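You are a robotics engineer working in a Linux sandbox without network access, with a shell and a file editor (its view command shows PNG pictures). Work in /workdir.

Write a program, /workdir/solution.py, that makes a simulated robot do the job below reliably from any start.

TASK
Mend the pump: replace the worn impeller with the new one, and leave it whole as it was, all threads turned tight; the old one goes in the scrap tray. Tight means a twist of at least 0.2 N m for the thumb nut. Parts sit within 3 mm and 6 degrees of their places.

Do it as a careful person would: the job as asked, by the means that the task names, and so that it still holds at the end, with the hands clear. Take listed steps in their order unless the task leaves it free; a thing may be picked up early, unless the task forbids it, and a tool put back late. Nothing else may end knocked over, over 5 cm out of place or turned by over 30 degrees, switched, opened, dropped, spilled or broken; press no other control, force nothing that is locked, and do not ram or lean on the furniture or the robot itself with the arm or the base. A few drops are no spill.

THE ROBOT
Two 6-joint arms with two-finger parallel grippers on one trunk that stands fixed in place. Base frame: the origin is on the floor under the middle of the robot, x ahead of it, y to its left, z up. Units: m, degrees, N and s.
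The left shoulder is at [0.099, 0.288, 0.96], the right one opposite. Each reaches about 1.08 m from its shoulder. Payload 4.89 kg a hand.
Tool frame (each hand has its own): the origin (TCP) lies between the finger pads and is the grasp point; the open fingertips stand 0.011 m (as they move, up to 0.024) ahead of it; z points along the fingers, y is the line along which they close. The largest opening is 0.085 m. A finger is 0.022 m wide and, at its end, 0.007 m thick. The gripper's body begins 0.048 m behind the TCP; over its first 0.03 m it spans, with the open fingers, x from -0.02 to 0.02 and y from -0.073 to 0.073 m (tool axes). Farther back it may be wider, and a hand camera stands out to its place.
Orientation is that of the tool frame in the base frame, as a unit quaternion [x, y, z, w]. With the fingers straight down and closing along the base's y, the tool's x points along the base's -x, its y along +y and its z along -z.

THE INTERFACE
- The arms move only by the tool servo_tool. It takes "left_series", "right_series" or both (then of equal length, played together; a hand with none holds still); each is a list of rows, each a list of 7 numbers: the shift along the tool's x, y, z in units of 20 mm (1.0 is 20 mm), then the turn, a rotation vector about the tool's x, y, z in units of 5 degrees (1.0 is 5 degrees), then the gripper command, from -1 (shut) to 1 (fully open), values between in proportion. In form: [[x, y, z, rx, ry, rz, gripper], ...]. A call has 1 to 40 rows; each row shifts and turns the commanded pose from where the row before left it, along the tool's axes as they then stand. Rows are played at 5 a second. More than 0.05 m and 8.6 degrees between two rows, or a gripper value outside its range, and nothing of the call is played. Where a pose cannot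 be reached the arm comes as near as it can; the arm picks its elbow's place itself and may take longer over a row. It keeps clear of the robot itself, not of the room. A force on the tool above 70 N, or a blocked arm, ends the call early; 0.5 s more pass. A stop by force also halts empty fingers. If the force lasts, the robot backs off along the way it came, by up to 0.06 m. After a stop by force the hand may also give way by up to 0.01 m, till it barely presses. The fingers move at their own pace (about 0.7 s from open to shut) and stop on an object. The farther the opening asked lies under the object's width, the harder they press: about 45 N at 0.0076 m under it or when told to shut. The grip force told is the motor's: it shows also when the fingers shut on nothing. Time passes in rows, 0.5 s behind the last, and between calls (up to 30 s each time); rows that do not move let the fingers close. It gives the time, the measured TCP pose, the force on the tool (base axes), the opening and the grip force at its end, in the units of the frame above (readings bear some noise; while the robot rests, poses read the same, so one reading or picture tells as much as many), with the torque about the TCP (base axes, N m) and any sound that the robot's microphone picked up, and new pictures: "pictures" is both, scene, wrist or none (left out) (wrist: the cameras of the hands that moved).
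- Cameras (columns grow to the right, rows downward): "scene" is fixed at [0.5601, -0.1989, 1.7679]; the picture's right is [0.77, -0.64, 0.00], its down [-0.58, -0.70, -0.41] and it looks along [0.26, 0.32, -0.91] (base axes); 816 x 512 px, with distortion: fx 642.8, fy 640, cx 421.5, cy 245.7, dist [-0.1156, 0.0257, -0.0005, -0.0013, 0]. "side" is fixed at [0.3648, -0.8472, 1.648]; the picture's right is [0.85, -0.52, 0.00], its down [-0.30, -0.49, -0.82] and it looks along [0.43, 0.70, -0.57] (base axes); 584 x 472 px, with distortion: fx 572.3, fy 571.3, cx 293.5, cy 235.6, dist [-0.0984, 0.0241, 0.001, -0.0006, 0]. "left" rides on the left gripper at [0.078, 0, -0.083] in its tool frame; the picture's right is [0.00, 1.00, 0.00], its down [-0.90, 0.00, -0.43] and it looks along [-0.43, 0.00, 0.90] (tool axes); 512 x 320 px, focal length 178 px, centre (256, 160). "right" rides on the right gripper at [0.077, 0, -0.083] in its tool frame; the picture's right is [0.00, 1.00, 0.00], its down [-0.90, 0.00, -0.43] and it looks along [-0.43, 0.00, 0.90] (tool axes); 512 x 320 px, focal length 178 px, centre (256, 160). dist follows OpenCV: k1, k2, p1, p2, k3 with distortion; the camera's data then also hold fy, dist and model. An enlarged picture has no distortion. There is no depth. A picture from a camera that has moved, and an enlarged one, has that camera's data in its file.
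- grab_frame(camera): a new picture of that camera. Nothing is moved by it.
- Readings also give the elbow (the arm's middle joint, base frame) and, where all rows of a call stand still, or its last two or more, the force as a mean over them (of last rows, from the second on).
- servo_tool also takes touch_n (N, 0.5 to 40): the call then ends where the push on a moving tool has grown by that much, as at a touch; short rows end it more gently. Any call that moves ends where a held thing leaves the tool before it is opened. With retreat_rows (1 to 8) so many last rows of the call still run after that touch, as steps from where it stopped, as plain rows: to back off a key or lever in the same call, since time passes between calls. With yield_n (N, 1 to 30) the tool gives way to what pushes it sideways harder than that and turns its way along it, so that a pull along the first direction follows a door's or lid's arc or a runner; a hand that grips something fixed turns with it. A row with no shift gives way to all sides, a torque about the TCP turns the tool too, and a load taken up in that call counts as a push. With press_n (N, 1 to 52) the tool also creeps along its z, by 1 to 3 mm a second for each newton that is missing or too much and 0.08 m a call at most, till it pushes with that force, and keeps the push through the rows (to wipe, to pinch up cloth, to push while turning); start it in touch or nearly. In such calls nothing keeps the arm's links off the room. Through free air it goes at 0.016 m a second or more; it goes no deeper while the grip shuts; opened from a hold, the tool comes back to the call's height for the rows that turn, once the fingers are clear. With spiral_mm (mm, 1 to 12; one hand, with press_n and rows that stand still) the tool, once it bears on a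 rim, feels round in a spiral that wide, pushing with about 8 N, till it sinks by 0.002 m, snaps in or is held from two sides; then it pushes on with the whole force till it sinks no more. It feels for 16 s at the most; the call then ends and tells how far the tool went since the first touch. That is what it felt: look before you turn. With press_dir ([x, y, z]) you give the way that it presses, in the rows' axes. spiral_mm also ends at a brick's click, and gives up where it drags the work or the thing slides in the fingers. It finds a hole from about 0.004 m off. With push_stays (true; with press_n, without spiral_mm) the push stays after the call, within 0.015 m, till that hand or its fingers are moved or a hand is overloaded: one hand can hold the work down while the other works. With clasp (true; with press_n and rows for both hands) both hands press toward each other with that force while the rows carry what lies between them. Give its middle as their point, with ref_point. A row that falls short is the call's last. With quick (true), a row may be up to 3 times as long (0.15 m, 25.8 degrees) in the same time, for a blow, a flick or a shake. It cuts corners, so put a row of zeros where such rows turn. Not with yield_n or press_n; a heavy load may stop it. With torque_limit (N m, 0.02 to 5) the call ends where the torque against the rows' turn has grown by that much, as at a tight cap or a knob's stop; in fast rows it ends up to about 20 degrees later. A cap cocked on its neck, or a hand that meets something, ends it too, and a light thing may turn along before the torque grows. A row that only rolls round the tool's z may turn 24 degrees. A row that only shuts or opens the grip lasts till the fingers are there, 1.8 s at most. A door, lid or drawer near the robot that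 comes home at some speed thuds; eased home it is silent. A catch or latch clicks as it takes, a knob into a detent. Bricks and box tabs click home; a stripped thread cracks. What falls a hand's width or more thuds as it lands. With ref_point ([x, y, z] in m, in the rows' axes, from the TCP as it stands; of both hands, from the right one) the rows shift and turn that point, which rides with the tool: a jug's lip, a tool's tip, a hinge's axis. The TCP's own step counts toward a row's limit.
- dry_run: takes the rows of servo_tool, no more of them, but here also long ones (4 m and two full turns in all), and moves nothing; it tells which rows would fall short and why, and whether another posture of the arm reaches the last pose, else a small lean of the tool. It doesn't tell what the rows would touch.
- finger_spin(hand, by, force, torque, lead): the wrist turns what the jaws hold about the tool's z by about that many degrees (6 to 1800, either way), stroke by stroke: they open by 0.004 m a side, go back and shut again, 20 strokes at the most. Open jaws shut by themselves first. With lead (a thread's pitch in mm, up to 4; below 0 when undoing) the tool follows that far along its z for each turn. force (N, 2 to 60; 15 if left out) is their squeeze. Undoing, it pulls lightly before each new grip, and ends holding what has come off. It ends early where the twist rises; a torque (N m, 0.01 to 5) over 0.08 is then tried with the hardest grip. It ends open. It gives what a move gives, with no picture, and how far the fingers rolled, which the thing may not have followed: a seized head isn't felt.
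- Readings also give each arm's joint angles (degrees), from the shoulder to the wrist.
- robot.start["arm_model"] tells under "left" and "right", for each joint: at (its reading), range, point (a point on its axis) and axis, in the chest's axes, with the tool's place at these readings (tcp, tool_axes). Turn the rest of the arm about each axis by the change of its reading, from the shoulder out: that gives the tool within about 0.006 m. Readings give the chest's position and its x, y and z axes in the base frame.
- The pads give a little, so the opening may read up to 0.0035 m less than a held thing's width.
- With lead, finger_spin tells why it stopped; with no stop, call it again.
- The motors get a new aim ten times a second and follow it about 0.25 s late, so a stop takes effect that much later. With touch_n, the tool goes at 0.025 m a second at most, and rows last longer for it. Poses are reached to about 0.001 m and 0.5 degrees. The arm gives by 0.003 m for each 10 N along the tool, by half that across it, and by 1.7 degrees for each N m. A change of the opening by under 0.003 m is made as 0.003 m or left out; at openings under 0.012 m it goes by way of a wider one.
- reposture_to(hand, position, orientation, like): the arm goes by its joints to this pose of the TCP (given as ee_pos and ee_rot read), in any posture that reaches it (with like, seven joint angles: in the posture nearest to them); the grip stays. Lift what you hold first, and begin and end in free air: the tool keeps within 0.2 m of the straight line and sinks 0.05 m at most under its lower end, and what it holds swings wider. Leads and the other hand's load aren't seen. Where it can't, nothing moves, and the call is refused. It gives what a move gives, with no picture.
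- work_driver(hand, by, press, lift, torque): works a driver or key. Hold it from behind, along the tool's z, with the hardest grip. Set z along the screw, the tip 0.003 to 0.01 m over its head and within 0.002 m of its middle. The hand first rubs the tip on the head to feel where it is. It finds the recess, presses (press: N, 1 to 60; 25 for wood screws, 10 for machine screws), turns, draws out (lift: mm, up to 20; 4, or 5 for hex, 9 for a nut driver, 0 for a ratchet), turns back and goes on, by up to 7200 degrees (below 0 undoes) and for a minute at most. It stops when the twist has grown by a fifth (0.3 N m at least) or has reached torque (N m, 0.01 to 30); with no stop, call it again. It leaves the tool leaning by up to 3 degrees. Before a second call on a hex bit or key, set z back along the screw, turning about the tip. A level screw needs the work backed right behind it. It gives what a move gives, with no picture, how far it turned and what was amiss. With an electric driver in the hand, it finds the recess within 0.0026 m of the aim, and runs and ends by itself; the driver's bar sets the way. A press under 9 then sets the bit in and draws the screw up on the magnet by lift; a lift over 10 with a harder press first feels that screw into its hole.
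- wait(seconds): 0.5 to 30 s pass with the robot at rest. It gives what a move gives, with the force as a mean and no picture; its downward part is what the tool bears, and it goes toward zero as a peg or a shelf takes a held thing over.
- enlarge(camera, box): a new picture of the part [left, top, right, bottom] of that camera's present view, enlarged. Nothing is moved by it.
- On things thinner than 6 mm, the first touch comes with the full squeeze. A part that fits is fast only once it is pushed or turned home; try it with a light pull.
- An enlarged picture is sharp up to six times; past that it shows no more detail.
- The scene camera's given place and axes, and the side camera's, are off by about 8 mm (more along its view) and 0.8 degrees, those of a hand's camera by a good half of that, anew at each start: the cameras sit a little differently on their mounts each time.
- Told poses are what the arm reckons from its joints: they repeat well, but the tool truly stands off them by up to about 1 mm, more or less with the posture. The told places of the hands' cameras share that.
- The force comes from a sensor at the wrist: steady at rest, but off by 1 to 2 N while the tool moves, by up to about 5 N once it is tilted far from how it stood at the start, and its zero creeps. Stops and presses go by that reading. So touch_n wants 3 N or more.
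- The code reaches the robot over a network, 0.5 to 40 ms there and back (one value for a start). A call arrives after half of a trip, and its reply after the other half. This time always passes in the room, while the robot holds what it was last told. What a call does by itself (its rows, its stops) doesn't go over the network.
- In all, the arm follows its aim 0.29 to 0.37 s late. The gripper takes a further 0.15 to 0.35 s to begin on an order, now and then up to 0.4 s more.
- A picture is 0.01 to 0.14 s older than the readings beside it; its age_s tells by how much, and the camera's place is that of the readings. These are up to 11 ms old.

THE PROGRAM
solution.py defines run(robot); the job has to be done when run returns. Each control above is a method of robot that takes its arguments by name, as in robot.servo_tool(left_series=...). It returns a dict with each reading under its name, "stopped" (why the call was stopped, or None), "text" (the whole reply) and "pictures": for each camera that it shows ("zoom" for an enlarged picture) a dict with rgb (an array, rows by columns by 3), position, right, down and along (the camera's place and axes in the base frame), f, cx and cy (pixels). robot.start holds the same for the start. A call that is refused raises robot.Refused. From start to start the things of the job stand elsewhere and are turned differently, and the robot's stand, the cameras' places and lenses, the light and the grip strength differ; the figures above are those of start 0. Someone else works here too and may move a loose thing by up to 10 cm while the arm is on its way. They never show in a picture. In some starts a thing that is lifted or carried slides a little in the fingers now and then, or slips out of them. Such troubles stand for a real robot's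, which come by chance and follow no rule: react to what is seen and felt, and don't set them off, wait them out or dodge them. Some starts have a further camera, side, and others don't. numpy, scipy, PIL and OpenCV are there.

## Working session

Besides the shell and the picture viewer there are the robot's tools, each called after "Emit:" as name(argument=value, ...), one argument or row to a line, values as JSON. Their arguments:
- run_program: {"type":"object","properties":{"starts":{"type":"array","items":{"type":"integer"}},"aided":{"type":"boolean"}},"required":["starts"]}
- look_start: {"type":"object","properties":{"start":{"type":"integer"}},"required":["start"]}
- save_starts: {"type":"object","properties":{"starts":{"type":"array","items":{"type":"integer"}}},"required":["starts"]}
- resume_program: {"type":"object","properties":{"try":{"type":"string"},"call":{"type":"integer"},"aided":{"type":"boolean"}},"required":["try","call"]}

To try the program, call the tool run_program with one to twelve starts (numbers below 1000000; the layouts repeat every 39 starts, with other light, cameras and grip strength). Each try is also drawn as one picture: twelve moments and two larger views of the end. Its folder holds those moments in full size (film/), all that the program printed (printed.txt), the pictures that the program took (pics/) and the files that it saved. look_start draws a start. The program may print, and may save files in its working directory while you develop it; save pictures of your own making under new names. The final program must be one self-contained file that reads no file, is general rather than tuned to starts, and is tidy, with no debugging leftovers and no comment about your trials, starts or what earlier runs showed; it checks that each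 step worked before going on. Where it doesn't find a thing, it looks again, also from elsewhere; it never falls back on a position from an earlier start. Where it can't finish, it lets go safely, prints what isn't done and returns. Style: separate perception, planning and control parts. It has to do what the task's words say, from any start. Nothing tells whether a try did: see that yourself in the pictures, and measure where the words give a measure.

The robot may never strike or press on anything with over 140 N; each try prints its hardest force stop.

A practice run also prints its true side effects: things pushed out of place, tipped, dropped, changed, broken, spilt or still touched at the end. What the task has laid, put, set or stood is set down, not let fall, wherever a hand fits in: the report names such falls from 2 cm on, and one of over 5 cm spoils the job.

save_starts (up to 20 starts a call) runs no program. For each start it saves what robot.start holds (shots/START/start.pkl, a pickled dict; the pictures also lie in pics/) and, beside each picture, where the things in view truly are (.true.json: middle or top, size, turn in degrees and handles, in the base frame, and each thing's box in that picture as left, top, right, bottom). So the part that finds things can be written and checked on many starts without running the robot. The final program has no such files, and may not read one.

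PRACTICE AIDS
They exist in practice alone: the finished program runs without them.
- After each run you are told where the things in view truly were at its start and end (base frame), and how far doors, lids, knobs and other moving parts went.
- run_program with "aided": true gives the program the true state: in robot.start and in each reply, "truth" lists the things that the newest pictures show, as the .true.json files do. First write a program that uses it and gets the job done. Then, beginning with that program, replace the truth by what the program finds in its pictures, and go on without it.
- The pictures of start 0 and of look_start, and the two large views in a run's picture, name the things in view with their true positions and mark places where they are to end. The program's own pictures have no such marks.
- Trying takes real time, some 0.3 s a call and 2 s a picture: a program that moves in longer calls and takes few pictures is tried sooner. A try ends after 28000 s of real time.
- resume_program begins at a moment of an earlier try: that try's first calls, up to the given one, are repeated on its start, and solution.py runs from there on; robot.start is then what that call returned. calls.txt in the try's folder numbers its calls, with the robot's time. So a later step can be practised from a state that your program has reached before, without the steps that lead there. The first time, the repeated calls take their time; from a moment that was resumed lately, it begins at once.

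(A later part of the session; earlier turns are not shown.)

```bash
cd /workdir; cat src/a_shapes.py
```

```text
"""Mend the pump: swap the worn impeller for the new one and screw the pump together again.

The parts of this file: poses, the shapes of the things, perception, planning, control, the job.
Lengths are in metres and angles in degrees; only the shapes are written down in millimetres.
"""
from dataclasses import dataclass
from functools import partial
from itertools import chain, product

import cv2
import numpy as np
from numpy.linalg import inv, norm
from scipy.spatial.transform import Rotation

MM = 0.001


class Setback(Exception):
    """A step went wrong in a way that another attempt may mend."""


class Unfinished(Exception):
    """The job cannot be finished."""


# ======================================================================================
# Poses (4 x 4 matrices)
# ======================================================================================

def pose(position=(0, 0, 0), turn=(0, 0, 0)):
    """The pose with this position and rotation vector."""
    matrix = np.eye(4)
    matrix[:3, :3] = Rotation.from_rotvec(np.radians(turn)).as_matrix()
    matrix[:3, 3] = position
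    return matrix


def upright(position=(0, 0, 0), yaw=0.0):
    return pose(position, (0, 0, yaw))


def raised(matrix, height):
    return pose((0, 0, height)) @ matrix


def nudged(matrix, change):
    """The pose shifted by change[:3] and turned about its own origin by change[3:], in outer axes."""
    result = pose(turn=change[3:]) @ matrix
    result[:3, 3] = matrix[:3, 3] + change[:3]
    return result


def apply(matrix, points):
    return np.asarray(points) @ matrix[:3, :3].T + matrix[:3, 3]


def turn_of(matrix):
    return np.degrees(Rotation.from_matrix(matrix[:3, :3]).as_rotvec())


def yaw_of(matrix):
    """The turn about the vertical, judged by the y axis, which a tilted hand keeps level."""
    return np.degrees(np.arctan2(-matrix[0, 1], matrix[1, 1]))


def lean_of(matrix):
    """The angle between the z axis and the vertical line."""
    return np.degrees(np.arccos(min(abs(matrix[2, 2]), 1.0)))


def apart(first, second):
    """The level distance between two poses."""
    return norm(first[:2, 3] - second[:2, 3])


def wrapped(angle, period=360.0):
    return (angle + period / 2) % period - period / 2


# ======================================================================================
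# Shapes (origin in the middle of the foot, z up)
# ======================================================================================

def arc(z, radius, centre=(0, 0), span=(0, 360)):
    """Points on a level arc, as rows of x, y, z and heading."""
    count = max(int(np.ptp(span) / 22), int(radius * np.radians(np.ptp(span)) / 2.5))
    angles = span[0] + (np.arange(count) + 0.5) / count * np.ptp(span)
    return np.c_[centre[0] + radius * np.cos(np.radians(angles)),
                 centre[1] + radius * np.sin(np.radians(angles)), np.full(count, z), angles + 90]


def lines(z, *corners, spacing=2.5):
    """Points on level lines from corner to corner, as rows of x, y, z and heading."""
    rows = []
    for start, end in zip(np.array(corners[:-1], float), np.array(corners[1:], float)):
        count = max(3, int(norm(end - start) / spacing))
        heading = np.degrees(np.arctan2(end[1] - start[1], end[0] - start[0]))
        rows += [[*(start + (i + 0.5) / count * (end - start)), z, heading] for i in range(count)]
    return np.array(rows)


def rectangle(z, half_x, half_y, corner=0.0, spacing=2.5):
    """Points on the straight sides of a level rectangle whose corners may be rounded."""
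    x, y = half_x - corner, half_y - corner
    return around(2, lines(z, (half_x, -y), (half_x, y), spacing=spacing),
                  lines(z, (-x, half_y), (x, half_y), spacing=spacing))


def around(count, *edges):
    """These edges repeated evenly round the z axis."""
    edges = np.vstack(edges)
    return np.vstack([np.c_[apply(upright(yaw=yaw), edges[:, :3]), edges[:, 3] + yaw]
                      for yaw in np.arange(count) * 360 / count])


class Shape:
    """What is known of a kind of thing: its sharp edges, its bulk and how it is held.

    solids: upright cylinders (x, y, radius, bottom, top) that stand for its bulk.
    period: the turn after which it looks the same; 0 for a round thing.
    face, redness: points on its upper side and the range of log(red / green) there.
    width, tip_height: where the fingers take it, how thick it is and how high their tips are.
    softness: how far its edges may seem to be off.
    """

    def __init__(self, edges, solids, period, face=None, redness=None, width=0, tip_height=0, softness=0.35):
        edges = np.vstack(edges)
        self.points = edges[:, :3] * MM
        self.headings = edges[:, 3]
        self.tangents = np.c_[np.cos(np.radians(self.headings)), np.sin(np.radians(self.headings)),
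                              np.zeros(len(edges))]
        self.solids = np.array(solids, float) * MM
        self.radius = norm(self.points[:, :2], axis=1).max()
        self.height = self.solids[:, 4].max()
        self.period = period
        self.face = None if face is None else face[:, :3] * MM
        self.redness = redness
        self.width = width * MM
        self.tip_height = tip_height * MM
        self.softness = softness * MM


def lifted(edges, x=0, y=0, z=0):
    return [edge + [x, y, z, 0] for edge in edges]


def stacked(solids, x=0, y=0, z=0):
    return [np.add(solid, [x, y, 0, z, z]) for solid in solids]


# Where the parts sit in the pump, whose spout points along its -x.
STUD_Y, STUD_TOP = 60, 90.5
IMPELLER_Z, PLATE_Z, COVER_Z, NUT_Z = 51.8, 62, 71, 76

NUT_EDGES = [arc(17.5, 13.05), arc(17.5, 3.2), arc(6.7, 13.4)]
NUT_SOLIDS = [(0, 0, 13.2, 6.7, 17.5), (0, 0, 7, 0, 6.7)]
COVER_EDGES = [arc(49.8, 17.05), arc(45.9, 21.05), arc(4.5, 40.05),
               around(2, arc(4.9, 10.35, (0, STUD_Y), (-30, 210)),
                      lines(4.9, (8.1, 41), (8.1, 52)), lines(4.9, (-8.1, 41), (-8.1, 52)))]
SPOUT_EDGES = [lines(34.2, (-25, y), (-43, y), spacing=1) for y in (-11.8, 11.8)] + [
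    lines(z, (x, -4), (x, 4), spacing=1) for x, z in ((-44.8, 47.5), (-47.5, 47.5), (-52, 45.7))]
COVER_SOLIDS = [(0, 0, 40, 0, 4.5), (0, 0, 21, 4.5, 45.9), (0, 0, 17, 45.9, 49.8),
                (-26, 0, 10.5, 23, 45), (-34, 0, 10.5, 23, 45), (-42, 0, 10.5, 23, 45),
                (0, STUD_Y, 10.3, 0, 4.5), (0, -STUD_Y, 10.3, 0, 4.5)]
IMPELLER_EDGES = [arc(0, 27), arc(2.7, 27), arc(28, 8.85), rectangle(28, 3.3, 3.3, spacing=1.5),
                  around(4, lines(14, (8.2, 10.2), (18.1, 20.1)), lines(14, (10.2, 8.2), (20.1, 18.1)))]
IMPELLER_SOLIDS = [(0, 0, 27, 0, 2.7), (0, 0, 8.85, 2.7, 28)]
BODY_EDGES = [rectangle(8, 80, 95, spacing=6),
              around(2, arc(10.7, 3.95, (68, 83)), arc(10.7, 3.95, (68, -83))),
              lines(8, (-50, 5.9), (-61.5, 5.9), (-61.5, 15), (-78.5, 0),
                    (-61.5, -15), (-61.5, -5.9), (-50, -5.9))]
BODY_SOLIDS = ([(0, 0, 40, 8, 67), (52, 0, 14, 8, 67), (70, 0, 12, 45, 67)]
               + [(0, y, radius, 8, top) for y in (-STUD_Y, STUD_Y) for radius, top in ((3, STUD_TOP), (10, 70))]
               + [(x, y, 36, 0, 8) for x in (-54, 0, 54) for y in (-68, -23, 23, 68)])

NUT = Shape(NUT_EDGES, NUT_SOLIDS, 0, width=26.4, tip_height=5)
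COVER = Shape(COVER_EDGES + SPOUT_EDGES + [around(2, arc(4.9, 3.4, (0, STUD_Y)))], COVER_SOLIDS, 360,
              width=42, tip_height=28)
PLATE = Shape([arc(5, 39), arc(8, 39), arc(24.2, 15.2), arc(24.2, 11.85)],
              [(0, 0, 33, 0, 5), (0, 0, 39, 5, 8), (0, 0, 15.2, 8, 24.2)], 0, width=30.2, tip_height=11)
NEW_IMPELLER = Shape(IMPELLER_EDGES, IMPELLER_SOLIDS, 90, arc(28, 6.8), (-1, 0.32), width=18.2, tip_height=17)
WORN_IMPELLER = Shape(IMPELLER_EDGES, IMPELLER_SOLIDS, 90, arc(28, 6.8), (0.2, 3), width=18.2, tip_height=17)
TRAY_FLOOR, TRAY_INSIDE = 4 * MM, np.array([58, 48]) * MM
TRAY = Shape([rectangle(25, 64.7, 54.7, 10, 4), rectangle(25, 62, 52, 10, 4), rectangle(5, 61, 51, 10, 6)],
             [(x, y, 2.4, 0, 25) for x, y, _, _ in rectangle(0, 63.5, 53.5, spacing=4)], 180,
             rectangle(4, 45, 35, spacing=10), (0.55, 3), softness=1.5)
PUMP_BODY = Shape(BODY_EDGES, BODY_SOLIDS, 360)
WHOLE_PUMP = Shape(BODY_EDGES + lifted(COVER_EDGES, z=COVER_Z)
                   + lifted(NUT_EDGES[:2], y=STUD_Y, z=NUT_Z) + lifted(NUT_EDGES[:2], y=-STUD_Y, z=NUT_Z),
                   BODY_SOLIDS + stacked(COVER_SOLIDS, z=COVER_Z)
                   + stacked(NUT_SOLIDS, y=STUD_Y, z=NUT_Z) + stacked(NUT_SOLIDS, y=-STUD_Y, z=NUT_Z), 360)


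def finger_tip(gap):
    """How far the finger tips stand ahead of the TCP; the fingers swing on links as they shut."""
    return min(np.sqrt(57.15 ** 2 - (gap / MM / 2 - 4.9) ** 2) - 32, 24.3) * MM
```

```bash
cd /workdir; cat src/b_perception.py
```

```text
# ======================================================================================
# Perception
# ======================================================================================

# How far a fit may go from its guess in x, y, z and in its turns about them.
STANDING = np.array([0.02, 0.02, 0.0002, 0.02, 0.02, 10])
UNSURE_HEIGHT = np.array([0.02, 0.02, 0.02, 0.02, 0.02, 10])
UNSURE_VIEW = np.array([0.02, 0.02, 0.02, 0.7, 0.7, 10])
LOOSE = np.array([0.01, 0.01, 0.01, 10, 10, 10])
ON_STUD = np.array([2e-5, 2e-5, 0.01, 10, 10, 10])
IN_FINGERS = np.array([0.003, 0.0005, 0.003, 0.3, 4, 5])
MOUNT_PLAY = np.array([0.005, 0.005, 0.007, 0.6, 0.6, 0.6])
FIXED = np.full(6, 1e-6)
GOOD_FIT = 0.5   # the share of a thing's edges that a picture has to bear out


def camera_pose(picture):
    matrix = pose(picture["position"])
    axes = np.array([picture["right"], picture["down"], picture["along"]]).T
    matrix[:3, :3] = Rotation.from_matrix(axes).as_matrix()
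    return matrix


def sample(image, pixels):
    pixels = pixels.astype(np.float32)
    return cv2.remap(image, pixels[..., 0], pixels[..., 1], cv2.INTER_LINEAR, borderMode=cv2.BORDER_REPLICATE)


def hidden_by_solids(solids, points, eye):
    """Which points have one of these upright cylinders between them and the eye."""
    start, way = points[:, None], (eye - points)[:, None]
    rise = np.maximum(way[..., 2], 1e-6)
    enter = np.maximum((solids[:, 3] + 0.3 * MM - start[..., 2]) / rise, 0)
    leave = (solids[:, 4] - 0.3 * MM - start[..., 2]) / rise
    to_axis = solids[:, :2] - start[..., :2]
    nearest = (to_axis * way[..., :2]).sum(-1) / ((way[..., :2] ** 2).sum(-1) + 1e-12)
    nearest = np.minimum(np.maximum(nearest, enter), leave)
    miss = norm(to_axis - nearest[..., None] * way[..., :2], axis=-1)
    return ((leave > enter) & (miss < solids[:, 2] - 0.4 * MM)).any(1)


def hidden_by_fingers(gap, points, eye):
    """Which points have the gripper between them and the eye; all in the tool's frame."""
    hidden = np.zeros(len(points), bool)
    for x in np.linspace(-12, 12, 7) * MM:
        share = (x - points[:, 0]) / (eye[0] - points[:, 0] + 1e-9)
        _, y, z = (points + share[:, None] * (eye - points)).T
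        back = finger_tip(gap) + MM - z
        at_finger = (abs(y) > gap / 2 - MM) & (abs(y) < gap / 2 + 10 * MM + 0.7 * back)
        hidden |= (share > 0) & (share < 1) & (back > 0) & (at_finger | (z < -0.04))
    return hidden


class View:
    """A picture with the pose of its camera and, for a hand's camera, of the fingers in front of it."""

    def __init__(self, picture, frame, tool=None, gap=None):
        self.frame, self.tool, self.gap = frame, tool, gap
        self.load = None   # the shape and pose of a thing that the fingers hold
        self.focal = np.array([picture["f"], picture.get("fy", picture["f"])])
        self.centre = np.array([picture["cx"], picture["cy"]]) - 0.5
        self.distortion = picture.get("dist")
        self.image = cv2.GaussianBlur(np.asarray(picture["rgb"], np.float32), (0, 0), 0.8)
        self.size = np.array(self.image.shape[1::-1])
        self.faintest = max(2.5 * np.median(norm(np.diff(self.image, axis=1), axis=2)), 1.0)

    def project(self, points, mount=None):
        """Pixels of these points; mount is a trial change of the camera's pose in its own axes."""
        local = apply(inv(self.frame if mount is None else self.frame @ mount), points)
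        xy = np.clip(local[..., :2] / np.maximum(local[..., 2:], 1e-3), -5, 5)
        if self.distortion is not None:
            k1, k2, p1, p2, k3 = self.distortion
            x, y = xy[..., 0], xy[..., 1]
            r2 = np.minimum(x * x + y * y, 2.0)
            radial = 1 + r2 * (k1 + r2 * (k2 + r2 * k3))
            xy = np.stack([x * radial + 2 * p1 * x * y + p2 * (r2 + 2 * x * x),
                           y * radial + 2 * p2 * x * y + p1 * (r2 + 2 * y * y)], -1)
        return xy * self.focal + self.centre

    def holds(self, pixels):
        return ((pixels > 2) & (pixels < self.size - 3)).all(-1)

    def grain(self, point):
        """The size of a pixel at this point."""
        return norm(point - self.frame[:3, 3]) / self.focal[0]

    def sees(self, points):
        """Which points lie in the picture and are not behind the hand or its load."""
        seen = self.holds(self.project(points))
        eye = self.frame[:3, 3]
        if self.tool is not None:
            seen &= ~hidden_by_fingers(self.gap, apply(inv(self.tool), points), apply(inv(self.tool), eye))
        if self.load is not None:
            shape, place = self.load
            seen &= ~hidden_by_solids(shape.solids, apply(inv(place), points), apply(inv(place), eye))
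        return seen

    def from_above(self, xs, ys, z, cell):
        """The picture laid onto the level plane at height z (rows along x), and where it is valid."""
        grid = np.stack([*np.meshgrid(xs, ys, indexing="ij"), np.full((len(xs), len(ys)), z)], -1)
        pixels = self.project(grid)
        blur = 0.4 * cell / self.grain(grid.mean((0, 1)))
        image = cv2.GaussianBlur(self.image, (0, 0), blur) if blur > 0.5 else self.image
        return sample(image, pixels), self.holds(pixels)


def edge_field(image, valid):
    """Per cell, the doubled direction of the edge as a vector whose length is about 1 on clear edges."""
    logs = np.log(image + 15)
    along_x, along_y = cv2.Sobel(logs, -1, 0, 1) / 8, cv2.Sobel(logs, -1, 1, 0) / 8
    energy = (along_x ** 2 + along_y ** 2).sum(2)
    field = np.dstack([(along_y ** 2 - along_x ** 2).sum(2), -2 * (along_x * along_y).sum(2)])
    return (field * (valid / (energy + 0.06 ** 2))[..., None]).astype(np.float32)


def candidates(view, shape, guess, reach, swing, count):
    """Upright poses within reach and swing of the guess where the shape's edges match best."""
    cell = max(view.grain(guess[:3, 3]), min(reach / 20, shape.radius / 18), shape.radius / 40, reach / 400)
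    pad, span = int(shape.radius / cell) + 2, int(reach / cell) + 1
    xs, ys = guess[:2, 3, None] + cell * np.arange(-span - pad, span + pad + 1)
    levels = np.round(shape.points[:, 2] / (2 * MM)) * 2 * MM
    fields = {z: edge_field(*view.from_above(xs, ys, guess[2, 3] + z, cell)) for z in np.unique(levels)}
    swing = min(swing, shape.period / 2)
    steps = int(np.ceil(np.radians(swing) * shape.radius / (1.4 * cell)))
    yaws = yaw_of(guess) + np.arange(-steps, steps + 1) * swing / max(steps, 1)
    best = np.full((2 * span + 1,) * 2, -np.inf)
    best_yaw = np.zeros_like(best)
    for yaw in yaws:
        cells = np.round(apply(upright(yaw=yaw), shape.points)[:, :2] / cell).astype(int) + pad
        doubled = np.radians(2 * (shape.headings + yaw))
        score = 0
        for z, field in fields.items():
            kernel = np.zeros((2 * pad + 1, 2 * pad + 1, 2), np.float32)
            np.add.at(kernel, tuple(cells[levels == z].T), np.c_[np.cos(doubled), np.sin(doubled)][levels == z])
            score = score + cv2.matchTemplate(field, kernel, cv2.TM_CCORR)
        best_yaw[score > best] = yaw
        best = np.maximum(best, score)
    found = []
    for _ in range(count):
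        i, j = np.unravel_index(best.argmax(), best.shape)
        if best[i, j] > 0:
            found.append(upright((xs[i + pad], ys[j + pad], guess[2, 3]), best_yaw[i, j]))
        best[max(i - 4, 0):i + 5, max(j - 4, 0):j + 5] = -np.inf
    return found, cell


@dataclass
class Match:
    """Edge points of a shape, paired with the edges that a view shows near them."""
    view: View
    points: np.ndarray
    pixels: np.ndarray
    normals: np.ndarray
    weights: np.ndarray
    share: float      # of the visible edge points that are borne out
    evidence: float   # for the pose: the points that are borne out, set against those that are not


def match(view, shape, place, window):
    """Look across each visible edge of the shape, window pixels either way, for an edge in the picture."""
    world = apply(place, shape.points)
    seen = view.sees(world) & ~hidden_by_solids(shape.solids, shape.points, apply(inv(place), view.frame[:3, 3]))
    pixels = view.project(world)
    tangents = view.project(apply(place, shape.points + 1e-5 * shape.tangents)) - pixels
    tangents /= norm(tangents, axis=1, keepdims=True) + 1e-12
    normals = tangents[:, ::-1] * [-1, 1]
    steps = np.arange(-window - 1.5, window + 1.6, 0.5)
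    line = pixels[:, None] + steps[:, None] * normals[:, None]
    before, after = sample(view.image, line - tangents[:, None]), sample(view.image, line + tangents[:, None])
    profile = (before + 2 * sample(view.image, line) + after) / 4
    slope = norm(profile[:, 2:] - profile[:, :-2], axis=2)
    sideways = norm(after - before, axis=2)[:, 2:-2] / 2
    left, peak, right = slope[:, :-2], slope[:, 1:-1], slope[:, 2:]
    offset = steps[2:-2] + 0.25 * (left - right) / np.minimum(left - 2 * peak + right, -1e-6)
    is_edge = (peak > left) & (peak >= right) & (peak > view.faintest) & (sideways < 0.5 * peak)
    strength = peak / (peak + 3 * view.faintest)
    rows = np.arange(len(pixels))
    choice = np.where(is_edge, strength * np.exp(-1.1 * np.minimum(offset / window, 9) ** 2), 0).argmax(1)
    offset, kept = offset[rows, choice], seen & is_edge[rows, choice]
    borne_out = (kept & (abs(offset) < max(1.0, shape.softness / view.grain(place[:3, 3])))).sum()
    return Match(view, shape.points[kept], (pixels + offset[:, None] * normals)[kept], normals[kept],
                 strength[rows, choice][kept], borne_out / max(seen.sum(), 0.3 * len(seen)),
                 borne_out - 0.5 * (seen.sum() - borne_out))


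def adjust(matches, guess, play, change, tolerance):
    """Robust least squares for a change of the thing's pose (and, with 12 numbers, of the camera's mount)."""
    def errors(values):
        place = nudged(guess, values[:6])
        mount = pose(values[6:9], values[9:]) if len(values) > 6 else None
        return np.concatenate([((m.view.project(apply(place, m.points), mount) - m.pixels) * m.normals).sum(1)
                               for m in matches])

    strengths = np.concatenate([m.weights for m in matches])
    units = np.tile([1e-5, 1e-5, 1e-5, 0.01, 0.01, 0.01], len(play) // 6)
    for _ in range(4):
        error = errors(change)
        slopes = np.array([(errors(change + step) - error) / step.sum() for step in np.diag(units)]).T * play
        weights = strengths / (1 + (error / tolerance) ** 2) / (4 * tolerance) ** 2
        normal = slopes.T @ (slopes * weights[:, None]) + np.eye(len(play))
        change = change - play * np.linalg.solve(normal, slopes.T @ (weights * error) + change / play)
    return change


def fit(view, shape, guess, play, doubt):
    """The pose near the guess, which is off by about doubt, that fits the picture, and its match."""
    change, grain = np.zeros(6), view.grain(guess[:3, 3])
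    if not shape.period:
        play = np.r_[play[:5], FIXED[5]]
    for window in np.geomspace(max((doubt + 2 * shape.softness) / grain, 2.0), 1.5, 8):
        found = match(view, shape, nudged(guess, change), window)
        change = adjust([found], guess, play, change, max(0.3, window / 4))
    place = nudged(guess, change)
    return place, match(view, shape, place, max(2.5, shape.softness / grain))


def has_colour(view, shape, place):
    if shape.face is None:
        return True
    colours = sample(view.image, view.project(apply(place, shape.face))[None])[0]
    return shape.redness[0] < np.median(np.log((colours[:, 0] + 8) / (colours[:, 1] + 8))) < shape.redness[1]


def find(view, shape, guess, reach, swing=180, play=STANDING, allowed=lambda place: True, count=5):
    """The pose of the shape within reach of the guess, or None if the view does not show it."""
    starts, cell = candidates(view, shape, guess, reach, swing, count)
    if shape.period == 360 and swing >= 180:
        starts += [start @ upright(yaw=180) for start in starts[:2]]
    fits = [fit(view, shape, start, play, 1.2 * cell) for start in [guess, *starts]]
    fits = [(found.evidence, place) for place, found in fits
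            if found.share > GOOD_FIT and allowed(place) and has_colour(view, shape, place)]
    return max(fits, key=lambda each: each[0], default=(0, None))[1]


def find_pump(view, guess, reach):
    """The upright pose of the whole pump, of which even the height is known only roughly; or None."""
    step = 0.06 * norm(view.frame[:3, 3] - guess[:3, 3])
    for rise in (0, 1, -1, 2, -2, 3, -3):
        place = find(view, WHOLE_PUMP, raised(guess, rise * step), reach, play=UNSURE_VIEW, count=4)
        if place is not None:
            return upright(place[:3, 3], yaw_of(place))
    return None


def calibrate(views, shape, places, guess, play):
    """The thing's pose and the correction of the camera's mount that fit all views at once.

    places holds the pose that each view gives on its own. The views are corrected in place.
    """
    play = np.r_[play, MOUNT_PLAY]
    matches = [match(view, shape, place, 2) for view, place in zip(views, places)]
    change = np.zeros(12)
    for tolerance in (20, 5, 1):
        change = adjust(matches, guess, play, change, tolerance)
    told = [view.frame for view in views]
    for window in (4, 2, 1.5, 1.5):
        mount = pose(change[6:9], change[9:])
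        for view, frame in zip(views, told):
            view.frame = frame @ mount
        matches = [match(view, shape, nudged(guess, change[:6]), window) for view in views]
        for view, frame in zip(views, told):
            view.frame = frame
        change = adjust(matches, guess, play, change, max(0.3, window / 4))
    return nudged(guess, change[:6]), pose(change[6:9], change[9:]), np.mean([m.share for m in matches])


def find_in_fingers(view, shape, hold):
    """The pose of a held thing in the tool's frame, allowing for its having slid or swung between the pads."""
    def best_fits(starts, count):
        fits = [fit(view, shape, start, 2 * IN_FINGERS, 3 * MM) for start in starts]
        return sorted(fits, key=lambda each: -each[1].share)[:count]

    pinch = pose((0, 0, finger_tip(shape.width) - 6 * MM))
    slides = product((-8, -4, 0, 4, 8), (-4, 0, 4, 8), (-24, -16, -8, 0, 8, 16, 24))
    fits = best_fits([pinch @ pose((x * MM, 0, z * MM), (0, swing, 0)) @ inv(pinch) @ hold for x, z, swing in slides], 3)
    if shape.period:
        starts = [hold] + [place for place, _ in fits]
        fits = best_fits([start @ upright(yaw=yaw) for start in starts for yaw in range(-30, 31, 5)], 1)
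    place, found = fit(view, shape, hold, IN_FINGERS, 2 * MM)
    if fits[0][1].share > found.share + 0.06:
        place, found = fits[0]
    return place if found.share > GOOD_FIT else None


class FixedCamera:
    def __init__(self, robot, name):
        self.robot, self.name = robot, name
        self.frame = camera_pose(robot.start["pictures"][name])

    def view(self):
        return View(self.robot.grab_frame(camera=self.name)["pictures"][self.name], self.frame)


class HandCamera:
    """A hand's camera. Its told pose is corrected for the play of its mount and the bias of the arm's readings."""

    def __init__(self, robot, arm):
        self.robot, self.arm = robot, arm
        self.lens = robot.grab_frame(camera=arm.side)["pictures"][arm.side]
        self.in_tool = inv(arm.tool) @ camera_pose(self.lens)
        self.mount, self.bias = np.eye(4), np.eye(4)

    def view(self, shape=None, place=None, margin=0.0):
        """The whole picture, or an enlarged one round a shape at a pose."""
        if shape is None:
            picture = self.robot.grab_frame(camera=self.arm.side)["pictures"][self.arm.side]
        else:
            picture = self.robot.enlarge(camera=self.arm.side, box=self._box(shape, place, margin))["pictures"]["zoom"]
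        view = View(picture, self.bias @ camera_pose(picture) @ self.mount, self.arm.tool, self.arm.gap)
        if self.arm.load is not None and self.arm.load.shape is not shape:
            view.load = self.arm.load.shape, self.arm.tool @ self.arm.hold
        return view

    def view_of_load(self):
        """An enlarged view of the held thing, in the tool's frame."""
        view = self.view(self.arm.load.shape, self.arm.tool @ self.arm.hold, 10 * MM)
        view.frame, view.tool = self.in_tool @ self.mount, np.eye(4)
        return view

    def _box(self, shape, place, margin):
        whole = View(self.lens, self.arm.tool @ self.in_tool @ self.mount)
        pixels = whole.project(apply(place, np.vstack([shape.points, shape.points * [-1, -1, 1]])))
        wanted = np.ptp(pixels, axis=0) + 2 * margin / whole.grain(place[:3, 3])
        size = whole.size * np.clip((wanted / whole.size).max(), 1 / 6, 1)
        corner = np.clip((pixels.min(0) + pixels.max(0) - size) / 2, 0, whole.size - size)
        return [int(round(value)) for value in (*corner, *(corner + size))]

    def learn_bias(self, views):
        """From views all round the tool's axis, part the camera's fixed offset from the readings' bias."""
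        terms = np.vstack([np.c_[view.tool[:3, :3], np.eye(3)[:, :2]] for view in views])
        offsets = np.concatenate([view.frame[:3, 3] - view.tool[:3, 3] for view in views])
        solution = np.linalg.lstsq(terms, offsets, rcond=None)[0]
        turns = Rotation.from_matrix([(inv(view.tool) @ view.frame)[:3, :3] for view in views])
        self.in_tool = pose(solution[:3], np.degrees(turns.mean().as_rotvec()))
        self.bias = pose((-solution[3], -solution[4], 0))
        for view in views:
            view.frame = self.bias @ view.frame


class Bench:
    """A map of the bench top: where it is bare, and where things stand that are no part of the job."""

    CELL = 0.005

    def __init__(self, view, pump, things):
        self.height = pump[2, 3]
        self.xs = pump[0, 3] + np.arange(-0.5, 0.5, self.CELL)
        self.ys = np.arange(-0.9, 0.9, self.CELL)
        self.cells = np.stack(np.meshgrid(self.xs, self.ys, indexing="ij"), -1)
        image, valid = view.from_above(self.xs, self.ys, self.height, self.CELL)
        red, green, blue = np.log(image + 8).transpose(2, 0, 1)
        colour = np.dstack([red - green, blue - green, green])
        round_pump = valid & (abs(norm(self.cells - pump[:2, 3], axis=2) - 0.18) < 0.05)
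        alike = valid & (abs(colour - np.median(colour[round_pump], 0)) < [0.08, 0.105, 0.5]).all(2)
        alike = cv2.morphologyEx(alike.astype(np.uint8), cv2.MORPH_OPEN, np.ones((3, 3), np.uint8))
        _, labels = cv2.connectedComponents(alike, connectivity=4)
        bare = labels == np.bincount(labels[round_pump & (labels > 0)]).argmax()
        self.top = cv2.fillConvexPoly(np.zeros_like(alike), cv2.convexHull(cv2.findNonZero(bare.astype(np.uint8))), 1)
        for thing in things:
            near = norm(self.cells - thing.place[:2, 3], axis=2) < thing.shape.radius + 0.03
            bare |= near & (self.top > 0)
        bare = cv2.morphologyEx(bare.astype(np.uint8), cv2.MORPH_CLOSE, np.ones((3, 3), np.uint8))
        self.room = cv2.distanceTransform(bare, cv2.DIST_L2, 5) * self.CELL
        strange = cv2.morphologyEx(self.top & (1 - bare), cv2.MORPH_OPEN, np.ones((5, 5), np.uint8))
        rim = self.cells[(strange > 0) & (cv2.erode(strange, np.ones((3, 3), np.uint8)) == 0)][::2]
        self.strangers = np.c_[rim, np.full(len(rim), self.CELL), np.full(len(rim), self.height + 0.12)]

    def keep_off(self, place, radius):
        """Note that something unknown is in the way here."""
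        self.room = np.minimum(self.room, norm(self.cells - place[:2, 3], axis=2) - radius)

    def carries(self, place):
        """Whether the pose lies over the bench top."""
        nearest = abs(self.xs - place[0, 3]).argmin(), abs(self.ys - place[1, 3]).argmin()
        return bool(self.top[nearest])
```

```bash
cd /workdir; cat src/c_planning.py src/d_control.py
```

```text
# ======================================================================================
# Planning
# ======================================================================================

TILTS = (0, 10, -10, 18, -18, 26, -26, 34, -34)   # of the hand about its closing line
MAX_TWIST = 168                                   # of the wrist's last joint, either way
SPARE_OPENING = 16 * MM
HOVER = 0.06


@dataclass(eq=False)
class Thing:
    """A thing of the job: where it was last seen or left, and where it sits in the pump."""
    name: str
    shape: Shape
    place: np.ndarray = None
    seat: np.ndarray = None
    lost: bool = False

    def height_over_seat(self):
        return self.place[2, 3] - self.seat[2, 3]

    def over_seat(self):
        return (not self.lost and self.seat is not None and apart(self.place, self.seat) < 4 * MM
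                and -4 * MM < self.height_over_seat() < 10 * MM)


def hand_pose(position, yaw, tilt=0.0):
    """Fingers down, the camera behind them as seen along the yaw, their tips tilted forward."""
    return upright(position, yaw) @ pose(turn=(0, 180 - tilt, 0))


class Reach:
    """Where one arm can put its hand."""

    LINKS, WRIST_ASIDE, WRIST_AHEAD, HAND = 0.817, 0.134, 0.1, 0.242
    EASY_RANGE = 0.87

    def __init__(self, start, side):
        first_joint = np.array(start["arm_model"][side]["point"][0])
        self.shoulder = np.array(start["chest position"]) + first_joint @ np.array(start["chest axes"])
        self.sense = 1 if side == "left" else -1

    def bearing(self, position):
        x, y = position[:2] - self.shoulder[:2]
        return np.degrees(np.arctan2(y, x))

    def plane(self, tool):
        """The bearing of the upright plane in which the arm's links lie."""
        wrist = apply(tool, (0, 0, -self.HAND))
        aside = np.arcsin(min(self.WRIST_ASIDE / norm(wrist[:2] - self.shoulder[:2]), 1))
        return self.bearing(wrist) + self.sense * np.degrees(aside)

    def twist(self, tool):
        return wrapped(yaw_of(tool) - self.plane(tool))

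    def twisted(self, position, twist):
        """The upright hand pose at this position with the wrist's last joint at this angle."""
        return hand_pose(position, self.plane(hand_pose(position, 0)) + twist)

    def slack(self, tool):
        """How much shorter than the straight arm the links stand."""
        in_plane = upright(yaw=-self.plane(tool)) @ pose(-self.shoulder) @ tool
        wrist = apply(in_plane, (0, 0, -self.HAND))[[0, 2]]
        ahead = np.array([-in_plane[2, 2], in_plane[0, 2]])
        return self.LINKS - norm(wrist - self.WRIST_AHEAD * ahead / norm(ahead))

    def allows(self, tool):
        return min(self.slack(tool), self.slack(raised(tool, 0.03))) > 7 * MM and abs(self.twist(tool)) < MAX_TWIST

    def drawn_in(self, tool):
        """The pose, moved toward the shoulder as far as it takes to reach it."""
        tool = tool.copy()
        inward = self.shoulder[:2] - tool[:2, 3]
        for _ in range(500):
            if self.slack(tool) > 6 * MM:
                break
            tool[:2, 3] += inward / norm(inward) * MM
        return tool

    def way(self, start, goal, step, turn=8.0):
        """Poses from start to goal, in even steps, turning the way round that the wrist allows."""
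        swing = self.twist(goal) - self.twist(start) + self.plane(goal) - self.plane(start)
        rest = turn_of(inv(start) @ upright(yaw=-swing) @ goal)
        shift = goal[:3, 3] - start[:3, 3]
        count = int(max(norm(shift) / step, (abs(swing) + norm(rest)) / turn) + 0.999) or 1
        return [nudged(start @ pose(turn=share * rest), np.r_[share * shift, 0, 0, share * swing])
                for share in np.arange(count + 1) / count]


def hand_points(gap):
    """Points on the outside of the gripper and its camera, in the tool's frame."""
    tip, half = finger_tip(gap) / MM, gap / MM / 2
    slabs = [(tip, -11, 11, half + 8), (tip - 20, -11, 11, half + 11), (tip - 40, -18, 18, half + 21),
             (-48, -20, 20, 73), (-78, -40, 40, 73), (-62, 58, 100, 22), (-100, -50, 100, 45), (-240, -60, 60, 60)]
    return np.array([(x, y, z) for z, x0, x1, y1 in slabs
                     for x in np.linspace(x0, x1, int((x1 - x0) / 14) + 2)
                     for y in np.linspace(-y1, y1, int(y1 / 7) + 2)]) * MM


def bulk_points(shape):
    """Points round the undersides of a shape's solids."""
    angles = np.radians(np.arange(0, 360, 30))
    return np.array([(x + radius * np.cos(angle), y + radius * np.sin(angle), bottom)
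                     for x, y, radius, bottom, _ in shape.solids for angle in angles])


def posts(things):
    """The things as upright cylinders: rows of x, y, radius and the height of the top."""
    rows = [np.zeros((0, 4))]
    for thing in things:
        tops = apply(thing.place, thing.shape.solids[:, [0, 1, 4]])
        rows.append(np.c_[tops[:, :2], thing.shape.solids[:, 2], tops[:, 2]])
    return np.vstack(rows)


def clearance(points, obstacles):
    obstacles = obstacles[norm(obstacles[:, :2] - points[:, :2].mean(0), axis=1) < 0.22]
    beside = norm(points[:, None, :2] - obstacles[:, :2], axis=2) - obstacles[:, 2]
    return np.maximum(beside, points[:, None, 2] - obstacles[:, 3]).min(initial=1.0)


def travel_height(way, body, obstacles, floor, margin=0.018):
    """The lowest height of the TCP at which the body, given in the tool's frame, passes over everything."""
    height = -np.inf
    for tool in way:
        points = apply(raised(tool, -tool[2, 3]), body)
        near = norm(points[:, None, :2] - obstacles[:, :2], axis=2) < obstacles[:, 2] + margin
        height = max(height, (np.where(near, obstacles[:, 3], floor) - points[:, None, 2]).max())
    return height + margin


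def awkwardness(reach, tool, body, obstacles):
    """A cost of this hand pose: infinite out of reach, high where the hand comes close to something."""
    if not reach.allows(tool):
        return np.inf
    crowding = max(0.0, 0.015 - clearance(apply(tool, body), obstacles))
    return abs(reach.twist(tool)) / 180 + 200 * crowding + 30 * max(0.0, 0.025 - reach.slack(tool))


def grip_pose(shape, yaw, tilt=0.0):
    """The tool's pose, in the thing's frame, that pinches it on its axis with the tips at their height."""
    pad = 6 * MM
    height = shape.tip_height + pad * np.cos(np.radians(tilt)) + 11 * MM * abs(np.sin(np.radians(tilt)))
    return hand_pose((0, 0, height), yaw, tilt) @ pose((0, 0, pad - finger_tip(shape.width)))


def plan_release(reach, shape, hold, goals, obstacles):
    """Of these poses for the held thing, the one that suits the arm best, and its cost."""
    body = hand_points(shape.width + SPARE_OPENING)
    costs = [awkwardness(reach, goal @ inv(hold), body, obstacles) for goal in goals]
    return goals[int(np.argmin(costs))], min(costs)


def plan_grasp(arms, thing, tilts, obstacles, goals=None, worst=np.inf):
    """The arm and grip pose that take the thing best, and can bring it to one of the goals; or None."""
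    shape = thing.shape
    body = hand_points(shape.width + SPARE_OPENING)
    best, best_cost = None, worst
    for (rank, arm), tilt, yaw in product(enumerate(arms), tilts, range(0, 360, 180 if shape is COVER else 15)):
        cost = 0.2 * rank + abs(tilt) / 12 + (0.6 if shape.period and yaw % 90 else 0)
        grip = grip_pose(shape, yaw, tilt)
        if cost < best_cost:
            cost += awkwardness(arm.reach, thing.place @ grip, body, obstacles)
        if cost < best_cost and goals is not None:
            cost += plan_release(arm.reach, shape, inv(grip), goals, obstacles[:0])[1]
        if cost < best_cost:
            best, best_cost = (arm, grip), cost
    return best


def any_yaw(position, step=15):
    return [upright(position, yaw) for yaw in range(0, 360, step)]


def seat_poses(part):
    """The poses in which a part goes into its seat."""
    return [part.seat @ upright(yaw=yaw) for yaw in np.arange(0, 360, part.shape.period or 360)]


def free_spot(bench, shape, obstacles, reaches, near):
    """A roomy place on the bench that all these arms reach, not far from the given pose."""
    cells, room = bench.cells[::2, ::2].reshape(-1, 2), bench.room[::2, ::2].ravel()
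    farthest = np.max([norm(cells - reach.shoulder[:2], axis=1) for reach in reaches], axis=0)
    usable = (room > shape.radius) & (farthest < Reach.EASY_RANGE)
    cells, room, farthest = cells[usable], room[usable], farthest[usable]
    elbow_room = (norm(cells[:, None] - obstacles[:, :2], axis=2) - obstacles[:, 2]).min(1)
    merit = (np.minimum(elbow_room - shape.radius, 0.045) + 0.6 * np.minimum(room - shape.radius, 0.08)
             - 0.08 * norm(cells - near[:2, 3], axis=1) - 0.15 * farthest)
    merit[np.minimum(room, elbow_room) < shape.radius + 0.008] = -np.inf
    if merit.max(initial=-np.inf) == -np.inf:
        raise Unfinished("there is no free place on the bench")
    return np.r_[cells[merit.argmax()], bench.height]


# ======================================================================================
# Control
# ======================================================================================

STROKE = 2 * MAX_TWIST
STROKE_RISE = 1 * MM * STROKE / 360
THREAD_LENGTH = 6.5 * MM
NUT_OPENING = NUT.width + 9 * MM   # wider fingers would brush the cover
SNUG, TIGHT = 0.15, 0.32           # N m


class Arm:
    """One arm: its moves, its fingers and what they hold."""

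    def __init__(self, robot, side):
        self.robot, self.side = robot, side
        self.reach = Reach(robot.start, side)
        self.load, self.hold = None, None   # the held thing and its pose in the tool's frame
        self._read(robot.start)
        self.aim = self.tool                # the commanded pose, from which the next row starts
        self.opening = min(self.gap, 0.085)
        self.camera = HandCamera(robot, self)

    def _read(self, reply):
        self.tool = pose(reply[f"{self.side}_ee_pos"])
        self.tool[:3, :3] = Rotation.from_quat(reply[f"{self.side}_ee_rot"]).as_matrix()
        self.gap = reply[f"{self.side}_finger_gap"]
        self.force = np.array(reply[f"{self.side}_wrist_force"])
        self.torque = reply[f"{self.side}_ft_torque"][2]

    def _row(self, shift=(0, 0, 0), turn=(0, 0, 0)):
        return [*(float(value) / 0.02 for value in shift), *(float(value) / 5 for value in turn),
                float(self.opening) / 0.0425 - 1]

    def _rows_to(self, goal, step):
        way = self.reach.way(self.aim, goal, step)
        changes = [inv(before) @ after for before, after in zip(way, way[1:])]
        return [self._row(change[:3, 3], turn_of(change)) for change in changes]

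    def _rolling_rows(self, angle, rise=0.0, pace=24.0):
        """Rows that turn the upright hand anticlockwise, seen from above, about its own axis."""
        count = int(abs(angle) / pace + 0.999) or 1
        return [self._row((0, 0, -rise / count), (0, 0, -np.clip(angle / count, -pace, pace)))] * count

    def _play(self, rows, **options):
        """Play the rows; tells why they were stopped, if they were."""
        stopped = None
        while rows and not stopped:
            reply = self.robot.servo_tool(**{f"{self.side}_series": rows[:40]}, **options)
            self._read(reply)
            for row in np.array(rows[:40]):
                self.aim = self.aim @ pose(row[:3] * 0.02, row[3:6] * 5)
            rows, stopped = rows[40:], reply["stopped"]
            if stopped or "press_n" in options:
                self.aim = self.tool
            if self.load is not None:
                self.load.place = self.tool @ self.hold
                if self.gap < self.load.shape.width - 5 * MM:
                    thing, self.load = self.load, None
                    thing.lost = True
                    raise Setback(f"the {thing.name} slipped out of the fingers")
        return stopped

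    def _heed_readings(self):
        """In free air the tool stands at its aim but for friction, so the readings correct the aim in part."""
        miss = inv(self.aim) @ self.tool
        part = 0.4 if norm(miss[:3, 3]) < 4 * MM else 1.0
        self.aim = self.aim @ pose(part * miss[:3, 3], part * turn_of(miss))

    def move(self, goal, step=0.03):
        for _ in range(2):
            stopped = self._play(self._rows_to(goal, step) + [self._row()])
            if stopped or norm(self.force) > 12:
                raise Setback(f"the {self.side} hand ran into something")
            self._heed_readings()
            if norm(self.tool[:3, 3] - goal[:3, 3]) < 6 * MM:
                return
        raise Setback(f"the {self.side} hand did not get where it should")

    def settle(self, goal, tolerance=0.35 * MM):
        """Move, and correct until the readings agree with the goal."""
        for _ in range(4):
            self.move(goal, 0.015)
            if apart(self.tool, goal) < tolerance and norm(turn_of(inv(self.tool) @ goal)) < 0.6:
                return

    def feel(self, goal, step=2 * MM, force=5.0):
        """Move slowly toward the goal; tells whether something was touched on the way."""
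        return bool(self._play(self._rows_to(goal, step), touch_n=force))

    def wriggle(self):
        """Press the held part down, feeling round for its hole."""
        self._play([self._row()] * 3, press_n=10, spiral_mm=3)

    def set_fingers(self, opening):
        if opening != self.opening:
            self.opening = opening
            self._play([self._row()])

    def shut_on(self, thing):
        self.set_fingers(0.0)
        for _ in range(2):
            if abs(self.gap - thing.shape.width) < 2 * MM:
                return
            self._play([self._row()] * 2)
        self.set_fingers(thing.shape.width + 9 * MM)
        raise Setback(f"the fingers did not get hold of the {thing.name}")

    def take_up(self, thing):
        """Count the thing between the shut fingers as held."""
        self.load, self.hold = thing, inv(self.tool) @ thing.place
        self.hold[1, 3] = 0

    def release(self, opening):
        self.load = None
        self.set_fingers(opening)

    def regrip_nut(self, nut, twist):
        """Let go of a nut on its stud, wind the wrist to this twist, and grip it again."""
        position = apply(raised(nut.seat, nut.height_over_seat()) @ grip_pose(NUT, 0), (0, 0, 0))
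        self.set_fingers(NUT_OPENING)
        now = self.reach.twist(self.aim)
        self._play(self._rows_to(self.reach.twisted(position, now), 5 * MM) + self._rolling_rows(twist - now))
        self._heed_readings()
        self.shut_on(nut)

    def undo_stroke(self):
        """Turn the gripped nut one stroke up its thread, then pull lightly; tells whether it came free."""
        pull, height, force = 3 * MM, self.tool[2, 3] + STROKE_RISE, self.force[2]
        if self._play(self._rolling_rows(STROKE, STROKE_RISE) + [self._row((0, 0, -pull))] + [self._row()] * 2):
            raise Setback("the nut does not turn")
        if self.tool[2, 3] - height > 0.6 * pull and force - self.force[2] < 3:
            return True
        self._play([self._row((0, 0, pull))])
        return False

    def tighten_stroke(self):
        """Turn the gripped nut one stroke down its thread, pressing lightly; tells whether it became snug."""
        return bool(self._play([self._row((0, 0, MM))] + self._rolling_rows(-STROKE, -STROKE_RISE), torque_limit=SNUG))

    def tighten(self):
        """Turn the gripped nut slowly until it bears the twist; tells whether it did so almost at once."""
        twist, torque = self.reach.twist(self.tool), self.torque
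        if self._play(self._rolling_rows(-170, 0, 4.5), torque_limit=TIGHT):
            return twist - self.reach.twist(self.tool) < 15
        return abs(self.torque - torque) > 0.8 * TIGHT
```

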